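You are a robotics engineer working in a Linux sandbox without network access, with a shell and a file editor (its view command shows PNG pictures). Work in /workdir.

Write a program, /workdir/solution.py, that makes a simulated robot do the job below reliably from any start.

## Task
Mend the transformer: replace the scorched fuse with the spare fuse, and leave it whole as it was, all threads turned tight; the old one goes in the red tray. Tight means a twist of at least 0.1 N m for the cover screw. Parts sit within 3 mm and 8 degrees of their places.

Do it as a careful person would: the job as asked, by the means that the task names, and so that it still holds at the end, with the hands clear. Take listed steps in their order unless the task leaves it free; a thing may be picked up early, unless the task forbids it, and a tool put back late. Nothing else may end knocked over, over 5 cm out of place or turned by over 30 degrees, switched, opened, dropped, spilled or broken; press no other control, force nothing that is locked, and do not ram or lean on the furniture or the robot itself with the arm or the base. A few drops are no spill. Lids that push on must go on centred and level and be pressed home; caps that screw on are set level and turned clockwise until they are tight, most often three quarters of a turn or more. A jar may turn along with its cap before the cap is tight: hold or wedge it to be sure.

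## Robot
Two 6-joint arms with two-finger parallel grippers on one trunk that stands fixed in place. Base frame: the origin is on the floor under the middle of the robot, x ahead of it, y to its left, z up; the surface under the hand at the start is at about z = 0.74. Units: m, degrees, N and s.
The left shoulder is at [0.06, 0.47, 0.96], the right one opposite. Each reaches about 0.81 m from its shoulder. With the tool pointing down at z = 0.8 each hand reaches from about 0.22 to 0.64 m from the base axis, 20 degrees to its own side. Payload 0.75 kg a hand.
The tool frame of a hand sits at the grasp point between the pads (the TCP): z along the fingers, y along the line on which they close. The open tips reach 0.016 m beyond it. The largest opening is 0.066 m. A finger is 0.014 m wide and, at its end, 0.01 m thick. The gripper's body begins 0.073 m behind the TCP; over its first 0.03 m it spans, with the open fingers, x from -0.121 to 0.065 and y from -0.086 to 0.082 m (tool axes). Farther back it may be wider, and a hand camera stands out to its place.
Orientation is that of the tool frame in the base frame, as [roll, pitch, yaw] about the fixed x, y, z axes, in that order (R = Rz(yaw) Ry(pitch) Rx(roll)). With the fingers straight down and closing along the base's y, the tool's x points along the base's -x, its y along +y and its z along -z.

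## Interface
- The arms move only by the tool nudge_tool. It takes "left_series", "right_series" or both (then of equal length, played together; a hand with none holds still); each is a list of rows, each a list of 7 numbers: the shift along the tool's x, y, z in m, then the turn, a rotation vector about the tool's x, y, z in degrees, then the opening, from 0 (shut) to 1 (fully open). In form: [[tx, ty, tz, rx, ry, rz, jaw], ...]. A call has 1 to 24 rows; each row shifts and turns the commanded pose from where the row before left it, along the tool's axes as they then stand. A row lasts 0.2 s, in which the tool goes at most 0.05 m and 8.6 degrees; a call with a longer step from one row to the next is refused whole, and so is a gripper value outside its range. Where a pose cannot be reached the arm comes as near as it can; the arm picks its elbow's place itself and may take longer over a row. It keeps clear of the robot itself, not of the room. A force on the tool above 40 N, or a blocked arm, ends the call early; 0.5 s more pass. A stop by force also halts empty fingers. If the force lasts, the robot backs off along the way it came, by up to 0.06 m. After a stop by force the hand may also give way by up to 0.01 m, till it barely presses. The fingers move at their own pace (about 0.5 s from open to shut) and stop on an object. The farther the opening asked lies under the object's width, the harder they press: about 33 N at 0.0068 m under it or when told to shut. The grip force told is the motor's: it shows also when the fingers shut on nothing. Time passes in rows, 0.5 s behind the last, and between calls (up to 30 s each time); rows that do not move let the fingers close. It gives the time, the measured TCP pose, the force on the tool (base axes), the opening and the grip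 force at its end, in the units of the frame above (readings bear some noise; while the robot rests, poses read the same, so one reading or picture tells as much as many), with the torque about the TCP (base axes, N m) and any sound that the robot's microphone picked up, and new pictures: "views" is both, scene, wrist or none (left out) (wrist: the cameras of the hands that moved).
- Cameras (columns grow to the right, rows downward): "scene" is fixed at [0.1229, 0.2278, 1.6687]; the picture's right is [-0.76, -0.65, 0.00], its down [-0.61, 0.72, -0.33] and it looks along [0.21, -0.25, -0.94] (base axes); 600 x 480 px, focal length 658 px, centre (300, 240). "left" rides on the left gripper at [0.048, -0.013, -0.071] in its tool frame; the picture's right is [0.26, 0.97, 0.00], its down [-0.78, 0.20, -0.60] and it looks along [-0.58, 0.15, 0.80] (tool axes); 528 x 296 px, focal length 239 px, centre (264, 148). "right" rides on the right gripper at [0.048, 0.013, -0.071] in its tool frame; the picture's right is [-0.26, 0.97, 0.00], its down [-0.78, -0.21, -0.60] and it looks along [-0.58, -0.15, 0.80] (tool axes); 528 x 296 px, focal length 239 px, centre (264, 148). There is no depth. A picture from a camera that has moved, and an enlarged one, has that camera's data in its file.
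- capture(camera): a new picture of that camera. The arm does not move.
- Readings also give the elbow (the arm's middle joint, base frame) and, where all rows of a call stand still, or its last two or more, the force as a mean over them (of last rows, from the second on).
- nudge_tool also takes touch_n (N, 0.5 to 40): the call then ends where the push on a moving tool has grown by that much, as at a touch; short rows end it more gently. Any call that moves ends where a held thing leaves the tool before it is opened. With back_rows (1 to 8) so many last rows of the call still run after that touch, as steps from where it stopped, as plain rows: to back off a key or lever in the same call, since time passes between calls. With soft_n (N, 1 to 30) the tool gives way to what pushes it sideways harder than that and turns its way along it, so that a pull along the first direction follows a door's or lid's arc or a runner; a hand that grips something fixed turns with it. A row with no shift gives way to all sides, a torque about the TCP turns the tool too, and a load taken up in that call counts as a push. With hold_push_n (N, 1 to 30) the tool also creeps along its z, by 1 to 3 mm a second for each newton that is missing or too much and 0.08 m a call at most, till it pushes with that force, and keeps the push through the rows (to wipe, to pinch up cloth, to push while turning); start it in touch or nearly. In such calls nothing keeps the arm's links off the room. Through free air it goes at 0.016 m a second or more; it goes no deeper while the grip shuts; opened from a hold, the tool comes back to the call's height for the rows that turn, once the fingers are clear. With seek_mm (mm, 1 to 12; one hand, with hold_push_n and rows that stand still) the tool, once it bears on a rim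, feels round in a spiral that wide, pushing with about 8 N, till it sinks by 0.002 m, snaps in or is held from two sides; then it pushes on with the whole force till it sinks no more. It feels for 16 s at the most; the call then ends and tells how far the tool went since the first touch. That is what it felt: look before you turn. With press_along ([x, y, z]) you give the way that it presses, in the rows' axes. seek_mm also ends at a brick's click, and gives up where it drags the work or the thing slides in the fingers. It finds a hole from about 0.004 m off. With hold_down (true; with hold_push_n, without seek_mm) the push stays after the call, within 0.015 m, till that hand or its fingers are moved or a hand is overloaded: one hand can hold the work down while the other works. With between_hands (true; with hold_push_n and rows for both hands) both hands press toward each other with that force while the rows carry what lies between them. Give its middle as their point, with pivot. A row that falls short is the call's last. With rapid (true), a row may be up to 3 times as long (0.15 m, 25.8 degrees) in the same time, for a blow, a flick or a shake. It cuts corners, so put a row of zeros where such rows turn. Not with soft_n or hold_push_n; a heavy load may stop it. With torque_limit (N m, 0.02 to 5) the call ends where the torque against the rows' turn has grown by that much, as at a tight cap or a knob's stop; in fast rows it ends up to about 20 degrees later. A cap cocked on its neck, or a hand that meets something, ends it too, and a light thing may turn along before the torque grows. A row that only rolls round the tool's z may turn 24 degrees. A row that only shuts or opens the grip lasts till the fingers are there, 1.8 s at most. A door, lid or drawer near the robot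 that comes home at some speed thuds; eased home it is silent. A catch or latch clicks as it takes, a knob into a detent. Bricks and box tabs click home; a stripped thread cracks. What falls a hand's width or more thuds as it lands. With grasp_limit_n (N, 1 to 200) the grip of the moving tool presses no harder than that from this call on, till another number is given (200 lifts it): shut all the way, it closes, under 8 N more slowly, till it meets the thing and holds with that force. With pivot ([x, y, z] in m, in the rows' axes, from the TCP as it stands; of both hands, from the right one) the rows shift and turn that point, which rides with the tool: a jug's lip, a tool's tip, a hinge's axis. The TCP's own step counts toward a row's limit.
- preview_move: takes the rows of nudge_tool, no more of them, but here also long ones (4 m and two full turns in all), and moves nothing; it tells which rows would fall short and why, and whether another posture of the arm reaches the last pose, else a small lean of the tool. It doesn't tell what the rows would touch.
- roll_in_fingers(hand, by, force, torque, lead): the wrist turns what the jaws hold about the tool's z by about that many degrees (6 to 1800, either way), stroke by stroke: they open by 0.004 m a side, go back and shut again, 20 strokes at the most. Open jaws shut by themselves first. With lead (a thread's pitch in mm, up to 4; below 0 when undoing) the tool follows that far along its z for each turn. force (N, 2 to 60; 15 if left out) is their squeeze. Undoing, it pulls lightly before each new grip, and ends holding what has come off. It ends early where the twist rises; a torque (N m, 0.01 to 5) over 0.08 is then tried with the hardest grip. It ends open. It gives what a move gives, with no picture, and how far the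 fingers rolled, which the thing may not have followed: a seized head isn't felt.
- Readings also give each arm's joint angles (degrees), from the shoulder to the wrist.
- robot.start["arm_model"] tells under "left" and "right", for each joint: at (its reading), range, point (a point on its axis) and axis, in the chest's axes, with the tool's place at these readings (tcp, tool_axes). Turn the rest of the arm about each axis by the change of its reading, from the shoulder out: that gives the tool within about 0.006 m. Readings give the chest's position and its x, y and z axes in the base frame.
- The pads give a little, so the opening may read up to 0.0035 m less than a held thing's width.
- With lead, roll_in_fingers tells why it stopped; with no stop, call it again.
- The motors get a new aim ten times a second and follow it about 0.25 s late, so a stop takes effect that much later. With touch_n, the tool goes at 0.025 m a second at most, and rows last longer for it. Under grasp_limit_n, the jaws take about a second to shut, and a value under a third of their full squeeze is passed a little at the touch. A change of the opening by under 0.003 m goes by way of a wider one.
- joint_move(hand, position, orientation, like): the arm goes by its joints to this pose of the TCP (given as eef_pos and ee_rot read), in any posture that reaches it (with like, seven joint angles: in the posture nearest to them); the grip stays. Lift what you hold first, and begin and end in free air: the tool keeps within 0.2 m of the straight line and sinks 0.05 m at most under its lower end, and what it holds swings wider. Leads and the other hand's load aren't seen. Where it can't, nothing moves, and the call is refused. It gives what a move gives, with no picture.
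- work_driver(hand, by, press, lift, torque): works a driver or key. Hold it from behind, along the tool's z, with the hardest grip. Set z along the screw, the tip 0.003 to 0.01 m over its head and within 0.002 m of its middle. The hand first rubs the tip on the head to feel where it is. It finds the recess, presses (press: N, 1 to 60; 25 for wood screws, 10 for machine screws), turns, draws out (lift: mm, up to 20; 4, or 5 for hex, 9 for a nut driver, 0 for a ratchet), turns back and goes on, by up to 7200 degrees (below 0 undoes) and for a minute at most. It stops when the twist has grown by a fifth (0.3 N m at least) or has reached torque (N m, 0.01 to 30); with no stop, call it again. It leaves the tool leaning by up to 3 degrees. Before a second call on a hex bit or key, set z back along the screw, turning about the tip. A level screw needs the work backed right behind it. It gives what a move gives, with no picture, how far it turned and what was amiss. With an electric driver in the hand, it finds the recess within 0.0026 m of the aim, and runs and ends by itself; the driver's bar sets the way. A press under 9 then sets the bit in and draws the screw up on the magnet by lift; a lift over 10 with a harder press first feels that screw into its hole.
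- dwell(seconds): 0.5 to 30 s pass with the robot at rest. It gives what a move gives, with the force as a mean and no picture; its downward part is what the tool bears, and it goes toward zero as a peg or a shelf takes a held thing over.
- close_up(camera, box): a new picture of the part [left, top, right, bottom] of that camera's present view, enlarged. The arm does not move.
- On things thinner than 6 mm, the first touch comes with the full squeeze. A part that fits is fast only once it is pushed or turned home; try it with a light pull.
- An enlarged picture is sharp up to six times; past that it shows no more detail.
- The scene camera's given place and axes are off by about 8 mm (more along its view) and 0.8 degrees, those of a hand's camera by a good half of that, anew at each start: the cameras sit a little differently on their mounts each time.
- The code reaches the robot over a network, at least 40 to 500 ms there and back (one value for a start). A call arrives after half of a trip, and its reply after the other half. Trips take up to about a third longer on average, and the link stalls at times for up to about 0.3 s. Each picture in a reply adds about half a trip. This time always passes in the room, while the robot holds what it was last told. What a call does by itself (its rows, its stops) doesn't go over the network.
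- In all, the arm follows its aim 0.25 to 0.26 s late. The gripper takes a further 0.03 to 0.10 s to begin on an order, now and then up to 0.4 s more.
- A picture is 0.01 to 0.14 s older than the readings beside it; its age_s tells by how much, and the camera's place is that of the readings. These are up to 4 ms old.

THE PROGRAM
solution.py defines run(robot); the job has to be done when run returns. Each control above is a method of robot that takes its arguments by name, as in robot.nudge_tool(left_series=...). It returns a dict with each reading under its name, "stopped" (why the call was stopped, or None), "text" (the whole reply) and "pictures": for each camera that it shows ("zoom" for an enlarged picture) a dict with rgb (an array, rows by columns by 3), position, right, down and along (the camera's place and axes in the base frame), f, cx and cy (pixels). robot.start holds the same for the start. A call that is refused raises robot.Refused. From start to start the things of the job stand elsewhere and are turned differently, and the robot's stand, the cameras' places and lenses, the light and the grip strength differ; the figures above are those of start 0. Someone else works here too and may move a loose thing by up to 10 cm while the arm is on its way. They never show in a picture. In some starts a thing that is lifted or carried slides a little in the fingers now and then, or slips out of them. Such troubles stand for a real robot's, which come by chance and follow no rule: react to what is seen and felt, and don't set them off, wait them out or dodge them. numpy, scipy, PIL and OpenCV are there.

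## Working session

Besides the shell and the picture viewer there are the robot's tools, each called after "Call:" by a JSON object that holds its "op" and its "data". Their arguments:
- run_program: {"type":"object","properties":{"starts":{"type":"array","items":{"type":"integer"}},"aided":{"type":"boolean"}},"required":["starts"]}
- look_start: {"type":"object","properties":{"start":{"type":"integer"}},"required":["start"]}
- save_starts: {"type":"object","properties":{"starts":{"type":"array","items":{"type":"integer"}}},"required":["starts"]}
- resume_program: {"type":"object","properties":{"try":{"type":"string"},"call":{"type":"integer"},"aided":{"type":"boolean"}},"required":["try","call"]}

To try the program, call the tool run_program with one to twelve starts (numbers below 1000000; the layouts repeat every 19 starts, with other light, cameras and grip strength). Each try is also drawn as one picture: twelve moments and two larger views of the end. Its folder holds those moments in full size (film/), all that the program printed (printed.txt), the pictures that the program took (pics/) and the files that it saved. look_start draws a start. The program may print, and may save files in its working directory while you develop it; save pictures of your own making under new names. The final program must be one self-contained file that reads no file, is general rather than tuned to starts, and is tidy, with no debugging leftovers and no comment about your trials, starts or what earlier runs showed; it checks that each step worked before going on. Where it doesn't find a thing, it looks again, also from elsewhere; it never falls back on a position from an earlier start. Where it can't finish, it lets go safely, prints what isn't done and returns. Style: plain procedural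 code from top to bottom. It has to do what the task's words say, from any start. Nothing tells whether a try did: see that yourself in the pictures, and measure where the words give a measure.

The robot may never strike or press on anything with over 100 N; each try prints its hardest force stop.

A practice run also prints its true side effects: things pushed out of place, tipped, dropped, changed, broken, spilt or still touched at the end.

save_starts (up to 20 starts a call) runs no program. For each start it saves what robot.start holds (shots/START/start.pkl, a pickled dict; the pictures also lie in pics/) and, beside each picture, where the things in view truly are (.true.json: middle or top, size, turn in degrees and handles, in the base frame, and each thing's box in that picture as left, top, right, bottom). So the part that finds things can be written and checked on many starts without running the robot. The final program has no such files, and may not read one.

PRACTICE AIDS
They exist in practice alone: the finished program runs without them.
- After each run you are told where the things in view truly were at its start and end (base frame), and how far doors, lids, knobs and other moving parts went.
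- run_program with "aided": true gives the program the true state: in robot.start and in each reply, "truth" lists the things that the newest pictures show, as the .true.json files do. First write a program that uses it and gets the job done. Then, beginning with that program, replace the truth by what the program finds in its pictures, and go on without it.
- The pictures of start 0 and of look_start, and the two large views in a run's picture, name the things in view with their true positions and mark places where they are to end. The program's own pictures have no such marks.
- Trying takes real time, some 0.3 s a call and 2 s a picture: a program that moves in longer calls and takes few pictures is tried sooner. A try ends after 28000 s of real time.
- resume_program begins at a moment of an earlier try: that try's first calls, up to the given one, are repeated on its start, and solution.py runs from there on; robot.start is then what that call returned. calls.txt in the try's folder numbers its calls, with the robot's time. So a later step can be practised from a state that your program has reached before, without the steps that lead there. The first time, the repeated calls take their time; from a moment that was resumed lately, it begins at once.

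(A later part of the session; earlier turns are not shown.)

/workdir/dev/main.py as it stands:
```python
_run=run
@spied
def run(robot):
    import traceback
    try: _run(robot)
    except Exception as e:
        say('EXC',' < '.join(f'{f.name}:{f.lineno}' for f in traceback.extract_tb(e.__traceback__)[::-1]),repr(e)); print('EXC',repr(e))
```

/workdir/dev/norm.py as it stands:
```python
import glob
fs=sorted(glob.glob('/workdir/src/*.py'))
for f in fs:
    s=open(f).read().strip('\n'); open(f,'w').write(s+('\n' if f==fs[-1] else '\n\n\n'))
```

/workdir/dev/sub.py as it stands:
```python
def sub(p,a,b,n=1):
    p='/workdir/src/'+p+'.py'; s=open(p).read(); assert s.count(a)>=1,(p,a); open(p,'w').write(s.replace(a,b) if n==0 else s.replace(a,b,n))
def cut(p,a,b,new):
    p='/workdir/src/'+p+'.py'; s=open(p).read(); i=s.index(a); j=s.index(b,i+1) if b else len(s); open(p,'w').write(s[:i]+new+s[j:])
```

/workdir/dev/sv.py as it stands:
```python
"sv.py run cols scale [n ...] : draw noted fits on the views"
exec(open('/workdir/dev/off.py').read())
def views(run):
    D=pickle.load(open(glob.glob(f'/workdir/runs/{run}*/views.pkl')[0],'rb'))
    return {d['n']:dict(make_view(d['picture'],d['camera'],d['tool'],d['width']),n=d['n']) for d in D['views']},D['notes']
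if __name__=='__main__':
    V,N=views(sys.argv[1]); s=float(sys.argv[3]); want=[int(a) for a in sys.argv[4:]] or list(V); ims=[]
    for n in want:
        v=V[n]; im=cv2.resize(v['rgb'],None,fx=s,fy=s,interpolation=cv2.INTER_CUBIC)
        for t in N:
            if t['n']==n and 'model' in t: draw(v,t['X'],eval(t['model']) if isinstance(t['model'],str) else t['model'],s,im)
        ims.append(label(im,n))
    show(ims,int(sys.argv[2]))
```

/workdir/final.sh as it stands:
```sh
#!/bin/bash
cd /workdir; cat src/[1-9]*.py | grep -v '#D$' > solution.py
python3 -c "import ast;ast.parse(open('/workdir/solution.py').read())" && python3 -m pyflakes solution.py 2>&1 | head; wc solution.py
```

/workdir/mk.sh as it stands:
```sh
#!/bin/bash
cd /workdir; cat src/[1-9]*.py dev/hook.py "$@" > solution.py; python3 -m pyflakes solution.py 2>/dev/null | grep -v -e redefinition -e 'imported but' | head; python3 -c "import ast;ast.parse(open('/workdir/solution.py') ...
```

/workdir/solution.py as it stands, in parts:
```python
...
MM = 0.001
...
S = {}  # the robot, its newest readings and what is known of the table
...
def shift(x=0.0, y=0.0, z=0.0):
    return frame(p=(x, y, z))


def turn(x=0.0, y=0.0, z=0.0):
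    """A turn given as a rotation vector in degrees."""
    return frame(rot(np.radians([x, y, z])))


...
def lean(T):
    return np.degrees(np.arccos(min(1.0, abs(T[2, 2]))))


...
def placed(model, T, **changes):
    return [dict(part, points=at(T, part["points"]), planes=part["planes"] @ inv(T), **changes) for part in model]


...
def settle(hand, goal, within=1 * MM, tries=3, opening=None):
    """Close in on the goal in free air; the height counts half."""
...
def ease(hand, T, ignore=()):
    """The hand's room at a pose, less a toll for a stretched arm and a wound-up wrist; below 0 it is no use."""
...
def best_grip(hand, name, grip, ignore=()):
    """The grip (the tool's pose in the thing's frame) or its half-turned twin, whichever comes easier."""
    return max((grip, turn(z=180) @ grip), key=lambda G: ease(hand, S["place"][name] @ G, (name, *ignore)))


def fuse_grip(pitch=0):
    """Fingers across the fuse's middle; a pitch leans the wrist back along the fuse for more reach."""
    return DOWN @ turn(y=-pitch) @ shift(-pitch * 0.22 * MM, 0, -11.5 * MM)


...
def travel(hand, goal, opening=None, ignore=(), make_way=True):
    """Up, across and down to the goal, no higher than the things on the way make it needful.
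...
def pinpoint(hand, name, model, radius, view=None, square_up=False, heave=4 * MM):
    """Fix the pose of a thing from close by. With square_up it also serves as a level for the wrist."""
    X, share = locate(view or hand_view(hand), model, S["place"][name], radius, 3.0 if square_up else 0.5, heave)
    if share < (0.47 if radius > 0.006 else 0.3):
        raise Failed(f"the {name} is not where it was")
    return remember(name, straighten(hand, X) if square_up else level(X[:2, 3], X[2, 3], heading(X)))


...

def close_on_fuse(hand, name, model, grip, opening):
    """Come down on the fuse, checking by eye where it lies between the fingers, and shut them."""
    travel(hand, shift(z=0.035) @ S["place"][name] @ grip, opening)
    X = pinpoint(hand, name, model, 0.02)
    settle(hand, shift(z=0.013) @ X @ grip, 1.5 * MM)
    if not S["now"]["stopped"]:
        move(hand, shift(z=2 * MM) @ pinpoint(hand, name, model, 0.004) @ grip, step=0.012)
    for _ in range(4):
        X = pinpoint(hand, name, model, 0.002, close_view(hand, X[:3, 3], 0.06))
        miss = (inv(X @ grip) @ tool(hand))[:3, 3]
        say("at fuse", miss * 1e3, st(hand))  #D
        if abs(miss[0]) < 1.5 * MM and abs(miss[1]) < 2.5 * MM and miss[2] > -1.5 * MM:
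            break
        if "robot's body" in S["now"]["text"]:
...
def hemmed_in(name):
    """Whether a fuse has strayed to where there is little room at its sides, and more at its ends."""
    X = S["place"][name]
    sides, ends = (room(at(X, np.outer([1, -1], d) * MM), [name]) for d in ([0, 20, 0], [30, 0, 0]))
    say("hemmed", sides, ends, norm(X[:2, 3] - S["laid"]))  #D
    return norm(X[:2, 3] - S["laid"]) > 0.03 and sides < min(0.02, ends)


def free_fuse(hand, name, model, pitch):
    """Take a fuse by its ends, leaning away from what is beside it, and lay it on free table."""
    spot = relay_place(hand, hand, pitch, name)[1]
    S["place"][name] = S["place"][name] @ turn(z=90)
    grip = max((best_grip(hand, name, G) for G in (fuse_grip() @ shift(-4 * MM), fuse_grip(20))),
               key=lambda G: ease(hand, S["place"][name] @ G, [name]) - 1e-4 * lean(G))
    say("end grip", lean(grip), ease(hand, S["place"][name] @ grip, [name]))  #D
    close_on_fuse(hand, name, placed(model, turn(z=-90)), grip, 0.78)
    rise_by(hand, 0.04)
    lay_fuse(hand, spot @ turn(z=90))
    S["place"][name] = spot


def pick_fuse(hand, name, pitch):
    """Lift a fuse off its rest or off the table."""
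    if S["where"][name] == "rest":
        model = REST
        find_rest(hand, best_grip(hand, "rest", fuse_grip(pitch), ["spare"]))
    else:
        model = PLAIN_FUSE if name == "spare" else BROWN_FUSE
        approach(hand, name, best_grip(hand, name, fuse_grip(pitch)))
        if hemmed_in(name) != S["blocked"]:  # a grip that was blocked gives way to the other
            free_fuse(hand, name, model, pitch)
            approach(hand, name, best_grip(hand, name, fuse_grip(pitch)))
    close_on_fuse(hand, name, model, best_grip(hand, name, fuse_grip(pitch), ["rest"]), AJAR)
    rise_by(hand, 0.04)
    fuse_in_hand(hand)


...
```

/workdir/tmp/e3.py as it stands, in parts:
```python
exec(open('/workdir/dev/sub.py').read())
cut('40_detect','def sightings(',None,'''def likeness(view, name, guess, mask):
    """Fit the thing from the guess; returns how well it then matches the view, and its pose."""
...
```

Call:
{"op": "run_program", "data": {"starts": [248,252,256,261], "aided": true}}

```text
start 248: the program ran to its end; ended at 406 s after 179 calls; force stops 4, the hardest at 63 N; side effects: trafo fuse on the floor; picture: runs/082_start248/film.png
truly, at the start (base frame, m): transformer base middle [0.313, -0.034, 0.768], turned -12.0 degrees; blue transformer cover middle [0.299, -0.031, 0.772], turned -12.0 degrees; spare fuse middle [0.318, 0.114, 0.764], turned -97.0 degrees; cover screw middle [0.299, -0.031, 0.796], turned -12.0 degrees; red tray top [0.44, 0.13, 0.744], turned -90.0 degrees; red tray middle [0.44, 0.13, 0.752], turned -90.0 degrees; orange screwdriver middle [0.471, -0.287, 0.85], turned -90.0 degrees; wooden fuse rest middle [0.317, 0.096, 0.751], turned -97.0 degrees; wooden tool stand middle [0.471, -0.282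, 0.773], turned -84.0 degrees; transformer leaflet middle [0.701, -0.036, 0.873], turned -82.0 degrees
truly, at the end (base frame, m): transformer base middle [0.313, -0.034, 0.768], turned -12.0 degrees; blue transformer cover middle [0.299, -0.031, 0.772], turned -12.0 degrees; cover screw middle [0.299, -0.031, 0.796], turned -12.0 degrees; red tray top [0.44, 0.13, 0.744], turned -90.0 degrees; orange screwdriver middle [0.471, -0.287, 0.85], turned -90.0 degrees; wooden tool stand middle [0.471, -0.282, 0.773], turned -84.0 degrees; wooden fuse rest middle [0.316, 0.098, 0.751], turned -96.0 degrees; red tray middle [0.44, 0.13, 0.752], turned -90.0 degrees
Not done: fetch

start 252: the program ran to its end; ended at 189 s after 115 calls; force stops 0; side effects: none; picture: runs/082_start252/film.png
truly, at the start (base frame, m): transformer base middle [0.529, -0.142, 0.768], turned -79.0 degrees; blue transformer cover middle [0.526, -0.128, 0.772], turned -79.0 degrees; spare fuse middle [0.369, 0.029, 0.764], turned -69.0 degrees; cover screw middle [0.526, -0.128, 0.796], turned -79.0 degrees; red tray top [0.54, 0.08, 0.744], turned -90.0 degrees; orange screwdriver middle [0.43, -0.324, 0.85], turned -134.0 degrees; wooden fuse rest middle [0.376, 0.012, 0.751], turned -69.0 degrees; wooden tool stand middle [0.433, -0.32, 0.773], turned -128.0 degrees; red tray middle [0.54, 0.08, 0.752], turned -90.0 degrees
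truly, at the end (base frame, m): transformer base middle [0.528, -0.142, 0.768], turned -79.0 degrees; blue transformer cover middle [0.526, -0.128, 0.772], turned -79.0 degrees; spare fuse middle [0.38, -0.178, 0.745], turned 74.0 degrees; cover screw middle [0.526, -0.128, 0.796], turned -79.0 degrees; red tray top [0.54, 0.08, 0.744], turned -90.0 degrees; orange screwdriver middle [0.43, -0.324, 0.85], turned -134.0 degrees; wooden tool stand middle [0.433, -0.32, 0.773], turned -128.0 degrees

start 256: the program ran to its end; ended at 303 s after 125 calls; force stops 3, the hardest at 44 N; side effects: none; picture: runs/082_start256/film.png
truly, at the start (base frame, m): transformer base middle [0.314, -0.186, 0.768], turned -79.0 degrees; blue transformer cover middle [0.312, -0.172, 0.772], turned -79.0 degrees; spare fuse middle [0.265, 0.098, 0.764], turned -105.0 degrees; cover screw middle [0.312, -0.172, 0.796], turned -79.0 degrees; red tray top [0.404, 0.005, 0.744], turned -35.0 degrees; orange screwdriver middle [0.291, -0.383, 0.85], turned -68.0 degrees; red tray middle [0.404, 0.005, 0.752], turned -35.0 degrees; wooden fuse rest middle [0.261, 0.08, 0.751], turned -105.0 degrees; wooden tool stand middle [0.289, -0.378, 0.773], turned -62.0 degrees; transformer leaflet middle [0.659, -0.128, 0.873], turned -82.0 degrees
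truly, at the end (base frame, m): transformer base middle [0.313, -0.197, 0.768], turned -58.0 degrees; blue transformer cover middle [0.309, -0.183, 0.768], turned -58.0 degrees; spare fuse middle [0.342, -0.13, 0.745], turned 101.0 degrees; cover screw middle [0.329, -0.171, 0.767], turned -58.0 degrees; red tray top [0.404, 0.005, 0.744], turned -35.0 degrees; orange screwdriver middle [0.291, -0.383, 0.85], turned -68.0 degrees; wooden tool stand middle [0.289, -0.378, 0.773], turned -62.0 degrees; wooden fuse rest middle [0.261, 0.08, 0.751], turned -105.0 degrees; cream cord switch middle [0.47, 0.6, 0.748], turned -20.0 degrees
Not done: fetch

start 261: the program ran to its end; ended at 262 s after 147 calls; force stops 1, the hardest at 43 N; side effects: none; picture: runs/082_start261/film.png
truly, at the start (base frame, m): transformer base middle [0.408, -0.093, 0.768], turned -114.0 degrees; blue transformer cover middle [0.414, -0.08, 0.772], turned -114.0 degrees; spare fuse middle [0.403, 0.129, 0.764], turned -84.0 degrees; cover screw middle [0.414, -0.08, 0.796], turned -114.0 degrees; red tray top [0.274, 0.178, 0.744], turned -1.0 degrees; orange screwdriver middle [0.43, -0.301, 0.85], turned -122.0 degrees; wooden tool stand middle [0.433, -0.296, 0.773], turned -116.0 degrees; red tray middle [0.274, 0.178, 0.752], turned -1.0 degrees; wooden fuse rest middle [0.406, 0.112, 0.751], turned -84.0 degrees; transformer leaflet middle [0.674, -0.036, 0.873], turned -109.0 degrees
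truly, at the end (base frame, m): transformer base middle [0.388, -0.091, 0.768], turned -115.0 degrees; blue transformer cover middle [0.398, -0.081, 0.768], turned -115.0 degrees; spare fuse middle [0.285, -0.001, 0.745], turned 66.0 degrees; red tray top [0.274, 0.178, 0.744], turned -1.0 degrees; orange screwdriver middle [0.43, -0.301, 0.85], turned -122.0 degrees; wooden tool stand middle [0.433, -0.296, 0.773], turned -116.0 degrees; red tray middle [0.274, 0.178, 0.752], turned -1.0 degrees; wooden fuse rest middle [0.406, 0.112, 0.751], turned -84.0 degrees; cream cord switch middle [0.47, 0.6, 0.748], turned -20.0 degrees
```

```bash
cd /workdir; for r in runs/082*; do echo $r; grep -h -E 'HEM|TROUBLE|STOP|at fuse|FETCHED|end grip|hemmed|recognise spare' $r/printed.txt | cut -c1-175 | tail -22; done
```

```text
runs/082_start248
runs/082_start252
runs/082_start256
runs/082_start261
```

```bash
cd /workdir; cat dev/lg.sh; for s in 248 252 256 261; do echo == $s; dev/lg.sh 082_start$s 'HEM|TROUBLE|STOP|at fuse|FETCHED|end grip|hemmed|recognise spare' 150 | tail -22; done
```

```text
#!/bin/bash
# lg.sh run [grep pattern]
f=$(ls -d /workdir/runs/$1*/ | head -1)out.txt
grep -E "${2:-.}" $f | sed -E 's/ t0\]/]/g; s/ +/ /g; s/\[ /[/g; s/ \]/]/g; s/np.(float|int)64//g; s/STOPPED stopped in row/STOP/; s/; the commanded pose is now the measured one//; s/\(the readings are from after the stop\)//; s/([ \[-])0\./\1./g' | cut -c1-${3:-200}
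== 248
91 t192 hemmed .0 -.008 .375
96 t206 STOP 2 (right hand): the force on the tool passed its limit at 42 N 
97 t206 at fuse [.05 -8.32 -23.51] F=[-4.5, -5.2, 1.3] Tz=-.04 w=26.9 
97 t206 TROUBLE fetch something beside the spare fuse is in the fingers' way [cover [.299, -.031, .772] y-12] [spare [.068, -.722, .005] y160 t57]
101 t211 recognise spare [(0.25), (0.22), (0.08), (0.03), (0.03)] [.2 .27 .75]
113 t232 recognise spare [(0.54), (0.49), (0.46), (0.41), (0.41), (0.41)] [.39 -.05 .75]
115 t244 recognise spare [(0.41), (0.41), (0.25), (0.05), (0.0), (0.0)] [.26 .03 .74]
127 t264 recognise spare [(0.65), (0.49), (0.46), (0.42), (0.42), (0.42)] [.39 -.07 .75]
129 t278 recognise spare [(0.57), (0.1), (0.0), (0.0), (0.0)] [.38 -.06 .75]
129 t278 hemmed .005 -.018 .382
129 t278 end grip .0 -.023
130 t285 STOP 9 (right hand): the force on the tool passed its limit at 45 N 
144 t307 recognise spare [(0.65), (0.56), (0.51), (0.48), (0.46), (0.45)] [.39 -.06 .75]
144 t307 TROUBLE fetch the right arm was stopped on its way: stopped in row 9 (right hand): the force on the tool passed its limit at 45 N  [cover [.2
146 t322 recognise spare [(0.37), (0.23), (0.12), (0.0), (0.0), (0.0)] [.38 -.05 .73]
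158 t343 recognise spare [(0.68), (0.48), (0.42), (0.41), (0.4), (0.4)] [.39 -.06 .75]
160 t358 recognise spare [(0.45), (0.05), (0.0), (0.0), (0.0), (0.0)] [.39 -.05 .74]
172 t379 recognise spare [(0.63), (0.49), (0.47), (0.45), (0.39), (0.38)] [.39 -.06 .75]
174 t393 recognise spare [(0.55), (0.54), (0.5), (0.12), (0.0), (0.0)] [.38 -.06 .75]
174 t393 hemmed .007 -.013 .387
174 t393 end grip .0 -.02
176 t399 TROUBLE fetch the spare is not where it was [cover [.299, -.031, .772] y-12] [spare [.068, -.722, .005] y160 t57 old]
== 252
26 t51 at fuse [-.27 -.47 -6.1] F=[-6.8, -13.1, 2.3] Tz=-.03 w=26.0 
28 t54 at fuse [-.55 -.54 -2.88] F=[-.5, -1.8, 3.6] Tz=-.05 w=26.0 
30 t56 at fuse [.57 1.28 2.46] F=[-8.3, -15.8, 1.7] Tz=0.05 w=26.0 
40 t73 HEM cover .038
44 t80 recognise spare [(0.76), (0.48), (0.4), (0.36), (0.15), (0.08)] [.39 -.14 .74]
52 t93 at fuse [-2.88 .31 -.29] F=[-6.6, -5.8, 5.0] Tz=0.04 w=51.6 
54 t95 at fuse [-2.61 .01 -.42] F=[-4.9, -3.9, 8.1] Tz=-.2 w=51.8 
56 t97 at fuse [-2.61 -.41 -.44] F=[-5.6, -3.2, 13.5] Tz=-.29 w=52.9 
58 t98 at fuse [-2.62 -.71 -.36] F=[-11.7, -7.6, 15.2] Tz=-.19 w=53.4 
71 t120 HEMMED [spare [.48, -.134, .745] y101 t12] [cover [.526, -.128, .772] y-79]
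73 t124 recognise spare [(0.56), (0.54), (0.45), (0.35), (0.33), (0.32)] [.45 -.13 .74]
73 t124 hemmed -.001 .015 .472
73 t124 end grip 20.0 .009
81 t139 at fuse [-1.23 -.19 .06] F=[-10.4, -8.2, 10.6] Tz=-.28 w=52.0 
93 t158 recognise spare [(0.8), (0.22), (0.09), (0.02), (0.0), (0.0)] [.36 -.17 .74]
101 t169 at fuse [-1.5 .61 -.51] F=[.1, .2, 9.9] Tz=0.07 w=26.0 
104 t172 FETCHED [spare [.381, -.18, .785] y75 t154] [tray [.54, .08, .752] y-90] [rest [.375, .012, .751] y-68] [cover [.526, -.128, .772] y-79]
== 256
63 t144 at fuse [-.64 -.3 -3.6] F=[4.2, 5.2, .6] Tz=-.03 w=51.8 
65 t147 at fuse [-.26 -.52 -.32] F=[2.0, 1.2, 3.4] Tz=0.11 w=51.8 
74 t163 HEMMED [spare [.342, -.13, .745] y101 t63] [cover [.312, -.172, .772] y-79]
76 t168 recognise spare [(0.73), (0.39), (0.14), (0.08), (0.07), (0.07)] [.35 -.13 .74]
76 t168 hemmed -.006 .014 .379
76 t168 end grip 20.0 .003
79 t179 STOP 2 (right hand): the force on the tool passed its limit at 44 N 
80 t179 at fuse [-1.38 6.08 -56.4] F=[4.8, 4.3, 2.6] Tz=-.03 w=51.1 
80 t179 TROUBLE fetch something beside the spare fuse is in the fingers' way [cover [.323, -.17, .779] y-79 t19] [spare [.342, -.13, .745] y101 t63]
85 t189 recognise spare [(0.58), (0.38), (0.33), (0.13), (0.0), (0.0)] [.3 -.25 .76]
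87 t196 recognise spare [(0.47), (0.24), (0.15), (0.02), (0.0), (0.0)] [.33 -.26 .75]
99 t220 recognise spare [(0.63), (0.58), (0.5), (0.49), (0.43), (0.43)] [.34 -.13 .74]
101 t237 recognise spare [(0.92), (0.5), (0.08), (0.01), (0.0), (0.0)] [.36 -.13 .74]
101 t237 hemmed -.006 .014 .38
102 t242 STOP 6 (right hand): the force on the tool passed its limit at 40 N 
116 t266 recognise spare [(0.72), (0.6), (0.56), (0.54), (0.5), (0.5)] [.35 -.13 .74]
116 t266 TROUBLE fetch the right arm was stopped on its way: stopped in row 6 (right hand): the force on the tool passed its limit at 40 N  [cover [.3
118 t288 recognise spare [(0.73), (0.37), (0.35), (0.33), (0.1), (0.08)] [.35 -.13 .74]
118 t288 hemmed -.006 .014 .38
121 t296 STOP 3 (right hand): the force on the tool passed its limit at 44 N 
122 t296 at fuse [-.46 -13.2 -53.37] F=[-.7, -.5, -6.0] Tz=-.02 w=24.2 
122 t296 TROUBLE fetch something beside the spare fuse is in the fingers' way [cover [.309, -.183, .768] y-58 t92] [spare [.342, -.13, .745] y101 t63]
== 261
63 t117 HEMMED [spare [.454, -.098, .745] y66 t27] [cover [.414, -.08, .772] y-114]
65 t122 recognise spare [(0.72), (0.17), (0.16), (0.14), (0.0), (0.0)] [.45 -.11 .75]
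65 t122 hemmed -.006 .013 .465
65 t122 end grip .0 -.002
73 t136 at fuse [2.31 -2.53 -8.] F=[-9.6, -9.7, 22.5] Tz=0.03 w=53.8 
73 t136 TROUBLE fetch something beside the spare fuse is in the fingers' way [cover [.414, -.08, .772] y-114] [spare [.454, -.098, .745] y66 t27]
78 t147 recognise spare [(0.52), (0.52), (0.37), (0.24), (0.22), (0.18)] [.46 -.1 .74]
78 t147 hemmed -.005 .015 .468
81 t156 STOP 3 (right hand): the force on the tool passed its limit at 43 N 
82 t156 at fuse [12.91 -14.33 -24.22] F=[2.5, 2.3, 4.0] Tz=0.03 w=26.2 
96 t178 recognise spare [(0.92), (0.54), (0.52), (0.48), (0.42), (0.4)] [.46 -.11 .74]
96 t178 TROUBLE fetch something beside the spare fuse is in the fingers' way [cover [.398, -.081, .768] y-115 t92] [spare [.452, -.099, .745] y66 t9]
98 t189 recognise spare [(0.66), (0.59), (0.25), (0.23), (0.08), (0.08)] [.46 -.1 .73]
98 t189 hemmed -.007 .012 .465
98 t189 end grip 20.0 -.004
105 t201 at fuse [-.38 .11 -5.12] F=[-8.1, -6.0, 4.1] Tz=0.13 w=51.8 
107 t202 at fuse [.76 -.66 -2.62] F=[-5.5, -4.1, 6.2] Tz=0.11 w=52.4 
109 t204 at fuse [.84 -.67 -2.56] F=[-13.0, -10.7, 8.2] Tz=-.07 w=52.3 
111 t207 at fuse [.31 -.57 -2.42] F=[13.2, 8.4, 1.2] Tz=0.0 w=52.3 
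125 t232 recognise spare [(0.87), (0.41), (0.4), (0.31), (0.13), (0.08)] [.29 -.01 .74]
133 t241 at fuse [.55 -1.31 -.31] F=[-8.9, -16.4, 11.9] Tz=-.2 w=25.8 
136 t244 FETCHED [spare [.291, -.006, .778] y65 t76] [tray [.274, .178, .752] y-1] [rest [.406, .112, .751] y-84] [cover [.398, -.081, .768] y-115 t92
```

```bash
cd /workdir; dev/lg.sh 082_start256 . 140 | sed -n '/^76 /,/^80 /p'; python3 dev/sv.py 082_start256 2 1.2 76 78 80
```

```text
76 t168 recognise spare [(0.73), (0.39), (0.14), (0.08), (0.07), (0.07)] [.35 -.13 .74]
76 t168 hemmed -.006 .014 .379
76 t168 end grip 20.0 .003
76 t168 travel right [.35 -.13 .79] z .84 room .024
78 t177 locate .75 [4.7 -2.2 -1.4 -. -. -.3]
79 t179 STOP 2 (right hand): the force on the tool passed its limit at 44 N 
80 t179 locate .988 [-3.6 -.6 4.7 .1 -. .8]
```

View /workdir/tmp/v.png

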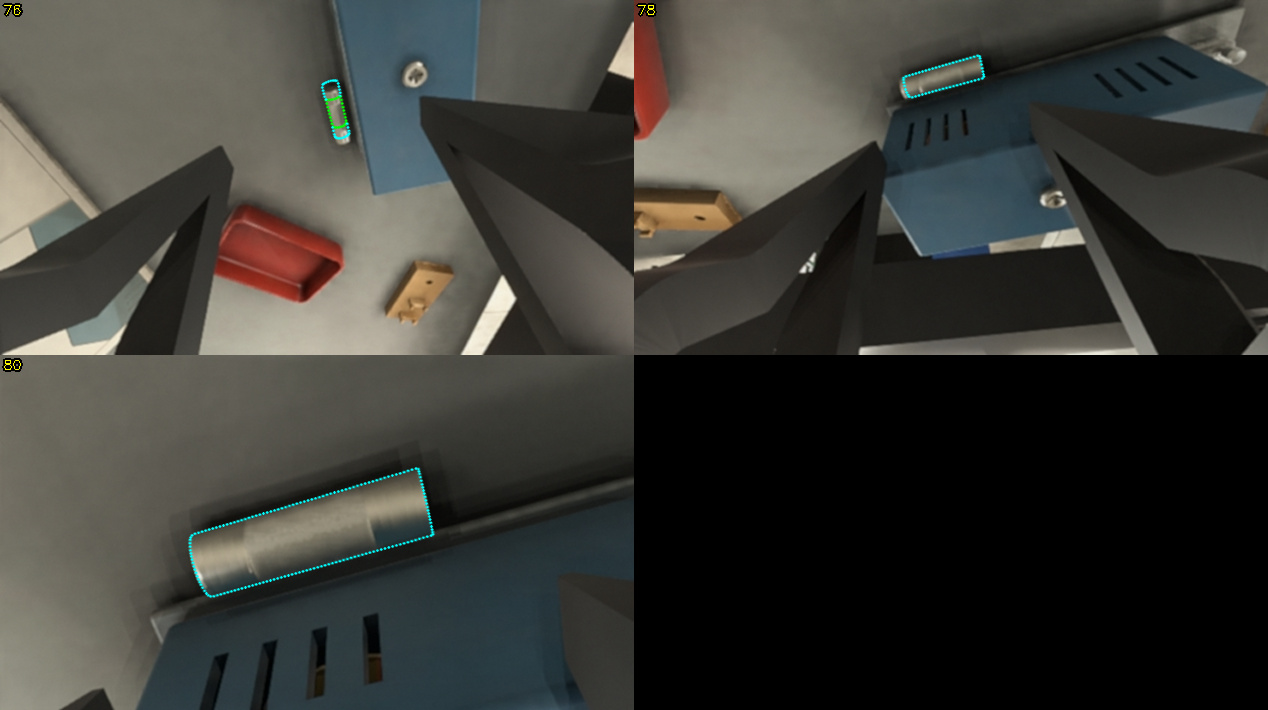

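```bash
cd /workdir; cat > tmp/e.py <<'EOF'
import sys; sys.path.insert(0,'dev')
from sub import *
sub('80_fuse','''def close_on_fuse(hand, name, model, grip, opening):
    """Come down on the fuse, checking by eye where it lies between the fingers, and shut them."""
    travel(hand, shift(z=0.035) @ S["place"][name] @ grip, opening)
    X = pinpoint(hand, name, model, 0.02)
    settle(hand, shift(z=0.013) @ X @ grip, 1.5 * MM)
''','''def close_on_fuse(hand, name, model, grip, opening, side=(0, 0, 1)):
    """Come on the fuse from the given side, checking by eye where it lies between the fingers, and shut them."""
    travel(hand, shift(*np.multiply(side, 0.035)) @ S["place"][name] @ grip, opening)
    X = pinpoint(hand, name, model, 0.02)
    settle(hand, shift(*np.multiply(side, 0.013)) @ X @ grip, 1.5 * MM)
''')
sub('80_fuse','''    S["place"][name] = S["place"][name] @ turn(z=90)
    grip = max((best_grip(hand, name, G) for G in (fuse_grip() @ shift(-4 * MM), fuse_grip(20))),
               key=lambda G: ease(hand, S["place"][name] @ G, [name]) - 1e-4 * lean(G))
''','''    X = S["place"][name] = S["place"][name] @ turn(z=90)
    grip = max((turn(z=flip) @ G for flip in (0, 180) for G in (fuse_grip() @ shift(-4 * MM), fuse_grip(25))),
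               key=lambda G: sum(ease(hand, X @ G @ shift(z=z), [name]) for z in (0, -0.035)) - 2e-4 * lean(G))
''')
sub('80_fuse','''placed(model, turn(z=-90)), grip, 0.78)''','''placed(model, turn(z=-90)), grip, 0.78, -(X @ grip)[:3, 2])''')
sub('80_fuse','''        if hemmed_in(name) != S["blocked"]:  # a grip that was blocked gives way to the other
''','''        if hemmed_in(name) or S["blocked"]:
''')
EOF
python3 tmp/e.py; ./mk.sh dev/g19.py dev/main.py; python3 -c "import ast;ast.parse(open('solution.py').read())"
```

```text
(no output)
```

Call:
{"op": "run_program", "data": {"starts": [252,253,256,261], "aided": true}}

```text
start 252: the program ran to its end; ended at 194 s after 121 calls; force stops 1, the hardest at 40 N; side effects: none; picture: runs/083_start252/film.png
truly, at the start (base frame, m): transformer base middle [0.529, -0.142, 0.768], turned -79.0 degrees; blue transformer cover middle [0.526, -0.128, 0.772], turned -79.0 degrees; spare fuse middle [0.369, 0.029, 0.764], turned -69.0 degrees; cover screw middle [0.526, -0.128, 0.796], turned -79.0 degrees; red tray top [0.54, 0.08, 0.744], turned -90.0 degrees; orange screwdriver middle [0.43, -0.324, 0.85], turned -134.0 degrees; wooden fuse rest middle [0.376, 0.012, 0.751], turned -69.0 degrees; wooden tool stand middle [0.433, -0.32, 0.773], turned -128.0 degrees; red tray middle [0.54, 0.08, 0.752], turned -90.0 degrees
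truly, at the end (base frame, m): transformer base middle [0.528, -0.142, 0.768], turned -79.0 degrees; blue transformer cover middle [0.526, -0.128, 0.772], turned -79.0 degrees; spare fuse middle [0.385, -0.176, 0.745], turned 75.0 degrees; cover screw middle [0.526, -0.128, 0.796], turned -79.0 degrees; red tray top [0.54, 0.08, 0.744], turned -90.0 degrees; orange screwdriver middle [0.43, -0.324, 0.85], turned -134.0 degrees; wooden tool stand middle [0.433, -0.32, 0.773], turned -128.0 degrees

start 253: the program ran to its end; ended at 267 s after 135 calls; force stops 3, the hardest at 53 N; side effects: none; picture: runs/083_start253/film.png
truly, at the start (base frame, m): transformer base middle [0.356, -0.281, 0.768], turned -75.0 degrees; blue transformer cover middle [0.353, -0.268, 0.772], turned -75.0 degrees; spare fuse middle [0.402, 0.047, 0.764], turned -105.0 degrees; cover screw middle [0.353, -0.268, 0.796], turned -75.0 degrees; red tray top [0.451, -0.096, 0.744], turned -19.0 degrees; orange screwdriver middle [0.506, -0.328, 0.85], turned -71.0 degrees; wooden fuse rest middle [0.398, 0.03, 0.751], turned -105.0 degrees; red tray middle [0.451, -0.096, 0.752], turned -19.0 degrees; wooden tool stand middle [0.504, -0.323, 0.773], turned -65.0 degrees
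truly, at the end (base frame, m): transformer base middle [0.358, -0.281, 0.768], turned -75.0 degrees; blue transformer cover middle [0.355, -0.267, 0.772], turned -75.0 degrees; spare fuse middle [0.366, -0.452, 0.745], turned 3.0 degrees; cover screw middle [0.355, -0.267, 0.796], turned -75.0 degrees; red tray top [0.451, -0.096, 0.744], turned -19.0 degrees; orange screwdriver middle [0.506, -0.328, 0.85], turned -71.0 degrees; wooden tool stand middle [0.504, -0.323, 0.773], turned -65.0 degrees; brown mailer right inner wall middle [0.395, 0.581, 0.741], turned to 0.0 degrees (shut 90.0, open 0.0); brown mailer right wall top middle [0.395, 0.62, 0.741], turned to 0.0 degrees (shut 90.0, open 0.0); cream cord switch middle [0.52, 0.5, 0.748], turned -20.0 degrees; brown mailer right front ear middle [0.298, 0.672, 0.741], turned to -0.0 degrees (shut 90.0, open 0.0); red tray middle [0.451, -0.096, 0.752], turned -19.0 degrees
truly, parts that move: brown mailer right inner wall turns from 90 (shut) to 0 (open) degrees: 0 at the start, 0 to 0 on the way, 0 at the end; brown mailer right wall top turns from 90 (shut) to 0 (open) degrees: 0 at the start, 0 to 0 on the way, 0 at the end; brown mailer right front ear turns from 90 (shut) to 0 (open) degrees: -0 at the start, -0 to -0 on the way, -0 at the end

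start 256: the program ran to its end; ended at 208 s after 100 calls; force stops 0; side effects: none; picture: runs/083_start256/film.png
truly, at the start (base frame, m): transformer base middle [0.314, -0.186, 0.768], turned -79.0 degrees; blue transformer cover middle [0.312, -0.172, 0.772], turned -79.0 degrees; spare fuse middle [0.265, 0.098, 0.764], turned -105.0 degrees; cover screw middle [0.312, -0.172, 0.796], turned -79.0 degrees; red tray top [0.404, 0.005, 0.744], turned -35.0 degrees; orange screwdriver middle [0.291, -0.383, 0.85], turned -68.0 degrees; red tray middle [0.404, 0.005, 0.752], turned -35.0 degrees; wooden fuse rest middle [0.261, 0.08, 0.751], turned -105.0 degrees; wooden tool stand middle [0.289, -0.378, 0.773], turned -62.0 degrees; transformer leaflet middle [0.659, -0.128, 0.873], turned -82.0 degrees
truly, at the end (base frame, m): transformer base middle [0.313, -0.186, 0.768], turned -78.0 degrees; blue transformer cover middle [0.311, -0.173, 0.772], turned -78.0 degrees; spare fuse middle [0.432, -0.167, 0.745], turned 11.0 degrees; cover screw middle [0.311, -0.173, 0.796], turned -78.0 degrees; red tray top [0.404, 0.005, 0.744], turned -35.0 degrees; orange screwdriver middle [0.291, -0.383, 0.85], turned -68.0 degrees; wooden tool stand middle [0.289, -0.378, 0.773], turned -62.0 degrees; wooden fuse rest middle [0.261, 0.08, 0.751], turned -106.0 degrees; cream cord switch middle [0.47, 0.6, 0.748], turned -20.0 degrees

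start 261: the program ran to its end; ended at 329 s after 149 calls; force stops 0; side effects: none; picture: runs/083_start261/film.png
truly, at the start (base frame, m): transformer base middle [0.408, -0.093, 0.768], turned -114.0 degrees; blue transformer cover middle [0.414, -0.08, 0.772], turned -114.0 degrees; spare fuse middle [0.403, 0.129, 0.764], turned -84.0 degrees; cover screw middle [0.414, -0.08, 0.796], turned -114.0 degrees; red tray top [0.274, 0.178, 0.744], turned -1.0 degrees; orange screwdriver middle [0.43, -0.301, 0.85], turned -122.0 degrees; wooden tool stand middle [0.433, -0.296, 0.773], turned -116.0 degrees; red tray middle [0.274, 0.178, 0.752], turned -1.0 degrees; wooden fuse rest middle [0.406, 0.112, 0.751], turned -84.0 degrees; transformer leaflet middle [0.674, -0.036, 0.873], turned -109.0 degrees
truly, at the end (base frame, m): transformer base middle [0.408, -0.093, 0.768], turned -114.0 degrees; blue transformer cover middle [0.414, -0.08, 0.772], turned -114.0 degrees; cover screw middle [0.414, -0.08, 0.796], turned -114.0 degrees; red tray top [0.274, 0.178, 0.744], turned -1.0 degrees; orange screwdriver middle [0.43, -0.301, 0.85], turned -122.0 degrees; wooden tool stand middle [0.433, -0.296, 0.773], turned -116.0 degrees; red tray middle [0.274, 0.178, 0.752], turned -1.0 degrees; wooden fuse rest middle [0.405, 0.112, 0.751], turned -84.0 degrees; cream cord switch middle [0.47, 0.6, 0.748], turned -20.0 degrees
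Not done: fetch
```

```bash
cd /workdir; for s in 252 253 256 261; do echo == $s; dev/lg.sh 083_start$s 'HEMMED|TROUBLE|STOP|at fuse|FETCHED|end grip|hemmed|recognise spare' 130 | sed -n '/HEMMED/,$p' | head -20; done
```

```text
== 252
68 t117 HEMMED [spare [.481, -.134, .745] y101 t14] [cover [.526, -.128, .772] y-79]
70 t121 recognise spare [(0.61), (0.6), (0.43), (0.33), (0.32), (0.21)] [.45 -.13 .74]
70 t121 hemmed -.003 .016 .471
70 t121 end grip 25.0 .008
78 t136 at fuse [-.42 1.16 -1.94] F=[-5.6, -5.2, 4.7] Tz=-.15 w=50.7 
80 t138 at fuse [-3.24 .3 -.78] F=[-1.4, -1.1, 4.2] Tz=-.15 w=50.7 
82 t140 at fuse [.24 -1.2 .21] F=[-3.6, -5.1, 2.9] Tz=0.13 w=50.7 
93 t157 recognise spare [(0.79), (0.26), (0.16), (0.11), (0.11), (0.11)] [.35 -.17 .74]
101 t169 at fuse [-1.51 -. -.68] F=[-5.7, -5.7, 11.8] Tz=-.02 w=27.1 
103 t170 at fuse [-1.71 .12 -.67] F=[-4.6, -4.6, 10.8] Tz=0.17 w=27.0 
105 t172 at fuse [-1.64 .24 -.84] F=[-5.6, -4.5, 11.9] Tz=0.01 w=27.0 
107 t174 at fuse [-1.64 .25 -.78] F=[1.0, 1.1, 14.1] Tz=0.01 w=27.0 
111 t178 FETCHED [spare [.379, -.178, .781] y75 t136] [tray [.54, .08, .752] y-90] [rest [.375, .012, .751] y-69] [cover [.526, -.
== 253
77 t153 HEMMED [spare [.303, -.238, .745] y-76 t7] [cover [.353, -.268, .772] y-75]
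79 t157 recognise spare [(0.57), (0.5), (0.37), (0.3), (0.29), (0.28)] [.38 -.24 .75]
81 t165 recognise spare [(0.6), (0.27), (0.25), (0.19), (0.17), (0.08)] [.31 -.26 .75]
83 t174 recognise spare [(0.69), (0.44), (0.36), (0.32), (0.07), (0.03)] [.31 -.24 .73]
83 t174 hemmed -.012 .007 .39
83 t174 end grip 25.0 -.001
86 t185 STOP 3 (right hand): the force on the tool passed its limit at 43 N 
87 t185 at fuse [9.31 9.91 -25.63] F=[-1.5, -.8, 2.7] Tz=0.11 w=51.4 
87 t185 TROUBLE fetch something beside the spare fuse is in the fingers' way [cover [.356, -.266, .772] y-75] [spare [.303, -.238,
91 t191 recognise spare [(0.69), (0.69), (0.55), (0.52), (0.08), (0.06)] [.42 -.28 .75]
93 t198 recognise spare [(0.51), (0.22), (0.18), (0.14), (0.11), (0.02)] [.31 -.24 .75]
95 t204 recognise spare [(0.83), (0.52), (0.32), (0.3), (0.27), (0.09)] [.3 -.24 .74]
95 t204 hemmed -.009 .011 .389
95 t204 end grip 25.0 .003
102 t217 at fuse [1.97 -1.29 -1.48] F=[-12.7, -14.0, 25.6] Tz=0.4 w=49.8 
114 t238 recognise spare [(0.96), (0.24), (0.19), (0.15), (0.15), (0.0)] [.37 -.45 .73]
122 t247 at fuse [-.86 -.92 -.29] F=[-.8, -1.0, 18.7] Tz=0.01 w=26.0 
125 t251 FETCHED [spare [.357, -.452, .784] y5 t151] [tray [.451, -.096, .752] y-19] [rest [.399, .03, .751] y-105 t0 old] [cover 
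== 256
57 t129 HEMMED [spare [.342, -.127, .745] y102 t9] [cover [.312, -.172, .772] y-79]
59 t133 recognise spare [(0.68), (0.42), (0.34), (0.18), (0.17), (0.09)] [.35 -.13 .74]
59 t133 hemmed -.005 .014 .377
59 t133 end grip 25.0 .003
66 t151 at fuse [.42 .44 -2.31] F=[3.1, 1.6, 2.7] Tz=0.06 w=51.7 
68 t153 at fuse [.75 .94 -.75] F=[.3, -1.3, 4.8] Tz=0.01 w=51.6 
79 t173 recognise spare [(1.01), (0.22), (0.18), (0.12), (0.08), (0.07)] [.44 -.17 .74]
86 t182 at fuse [.35 -.69 -.34] F=[-1.3, -.8, 5.0] Tz=0.09 w=26.2 
89 t186 FETCHED [spare [.426, -.167, .782] y11 t4] [tray [.404, .005, .752] y-35] [rest [.261, .08, .751] y-106] [cover [.311, -.1
== 261
60 t117 HEMMED [spare [.454, -.097, .745] y66 t9] [cover [.414, -.08, .772] y-114]
62 t121 recognise spare [(0.73), (0.19), (0.12), (0.01), (0.0), (0.0)] [.45 -.1 .75]
62 t121 hemmed -.006 .013 .466
62 t121 end grip .0 .0
70 t136 at fuse [3.39 -1.26 3.61] F=[-9.7, -8.3, 3.3] Tz=-.03 w=51.0 
72 t137 at fuse [-5.54 -.05 6.16] F=[-4.0, -3.0, 3.0] Tz=-.07 w=51.0 
74 t140 at fuse [1.48 -.64 7.45] F=[-6.5, -6.1, 1.1] Tz=0.02 w=51.0 
75 t141 TROUBLE fetch the fingers missed the spare fuse [cover [.414, -.08, .772] y-114] [spare [.454, -.097, .745] y66 t9]
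80 t151 recognise spare [(0.68), (0.63), (0.25), (0.18), (0.18), (0.08)] [.45 -.1 .74]
80 t151 hemmed -.005 .015 .466
80 t151 end grip .0 -.004
102 t192 recognise spare [(0.53), (0.53), (0.51), (0.46), (0.43), (0.4)] [.33 -.16 .75]
102 t192 TROUBLE fetch the spare is not where it was [cover [.414, -.08, .772] y-114] [spare [.444, -.095, .745] y66 t63 old]
104 t209 recognise spare [(0.41), (0.22), (0.04), (0.03), (0.0), (0.0)] [.53 -.2 .74]
116 t231 recognise spare [(0.62), (0.5), (0.49), (0.47), (0.43), (0.42)] [.33 -.16 .75]
118 t246 recognise spare [(0.48), (0.34), (0.26), (0.21), (0.15), (0.13)] [.44 -.11 .74]
130 t268 recognise spare [(0.6), (0.55), (0.5), (0.45), (0.45), (0.41)] [.33 -.16 .74]
132 t283 recognise spare [(0.23), (0.22), (0.2), (0.17), (0.08), (0.0)] [.26 .09 .75]
144 t305 recognise spare [(0.64), (0.5), (0.49), (0.47), (0.39), (0.38)] [.33 -.16 .75]
146 t319 recognise spare [(0.6), (0.25), (0.2), (0.15), (0.05), (0.04)] [.44 -.11 .75]
```

```bash
cd /workdir; python3 dev/norm.py; ./final.sh; python3 dev/lint.py; wc -l solution.py; awk 'length>120' solution.py | head; grep -n -E '#D|say\(|note\(|truth|open\(|pickle|mark\(|shorts\(' solution.py | head; rm -rf tmp/src_084; cp -r src tmp/src_084; cp solution.py tmp/solution_084.py; head -30 solution.py
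```

```text
python3.13: No module named pyflakes
  2285  13953 103651 solution.py
unused top ['run']
{'origin': 6, 'lens': 2, 'sounds': 4, 'home': 4, 'cross': 3, 'model': 12, 'load': 38, 'hand': 4, 'mount': 6, 'screw in doubt': 4, 'rise': 25, 'at work': 6, 'ground': 3, 'jaw': 9, 'snapped': 4, 'trunk': 3, 'facing': 2, 'skew': 4, 'drawn': 4, 'laid': 3, 'tipped': 4, 'misses': 5, 'robot': 10, 'strewn': 4, 'seat height': 4, 'place': 98, 'where': 32, 'offset': 2, 'blocked': 6, 'now': 11, 'slack': 6, 'zero': 12}
max line 121 triple blank 0
2285 solution.py
    ring = [[(19 + d) * np.cos(a), (7 + d) * np.sin(a), -5] for a in np.radians(range(0, 360, 10)) for d in (10, 14, 18)]
"""Replace the transformer's scorched fuse with the spare one and close it again."""
import cv2
import numpy as np
from scipy.spatial import ConvexHull
from scipy.spatial.transform import Rotation

TABLE = 0.74
MM = 0.001
HANDS = ("left", "right")
FUSES = ("spare", "scorched")
S = {}  # the robot, its newest readings and what is known of the table

inv = np.linalg.inv
norm = np.linalg.norm


class Failed(Exception):
    """A step could not be completed."""


class ScrewUnseen(Failed):
    """The head of the cover screw does not show at the cover's hole."""


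# ---------------------------------------------------------------- poses (4 x 4 matrices)

def rot(vector):
    return Rotation.from_rotvec(vector).as_matrix()
```

```bash
cd /workdir; cat > tmp/e.py <<'EOF'
import sys; sys.path.insert(0,'dev')
from sub import *
sub('40_detect','''    ring = [[(19 + d) * np.cos(a), (7 + d) * np.sin(a), -5] for a in np.radians(range(0, 360, 10)) for d in (10, 14, 18)]
''','''    angles = np.radians(range(0, 360, 10))
    ring = [[(19 + d) * np.cos(a), (7 + d) * np.sin(a), -5] for a in angles for d in (10, 14, 18)]
''')
EOF
python3 tmp/e.py; python3 dev/norm.py; ./final.sh 2>&1 | tail -1; python3 dev/lint.py | tail -2; python3 -c "import solution; print(solution.run)"; rm -rf tmp/src_084; cp -r src tmp/src_084; cp solution.py tmp/solution_084.py
```

```text
  2286  13956 103671 solution.py
{'slack': 6, 'cross': 3, 'where': 32, 'skew': 4, 'snapped': 4, 'robot': 10, 'mount': 6, 'ground': 3, 'lens': 2, 'offset': 2, 'model': 12, 'jaw': 9, 'sounds': 4, 'origin': 6, 'place': 98, 'tipped': 4, 'now': 11, 'seat height': 4, 'home': 4, 'laid': 3, 'zero': 12, 'screw in doubt': 4, 'strewn': 4, 'drawn': 4, 'load': 38, 'hand': 4, 'misses': 5, 'blocked': 6, 'trunk': 3, 'rise': 25, 'facing': 2, 'at work': 6}
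max line 120 triple blank 0
<function run at 0x7faff92dee80>
```

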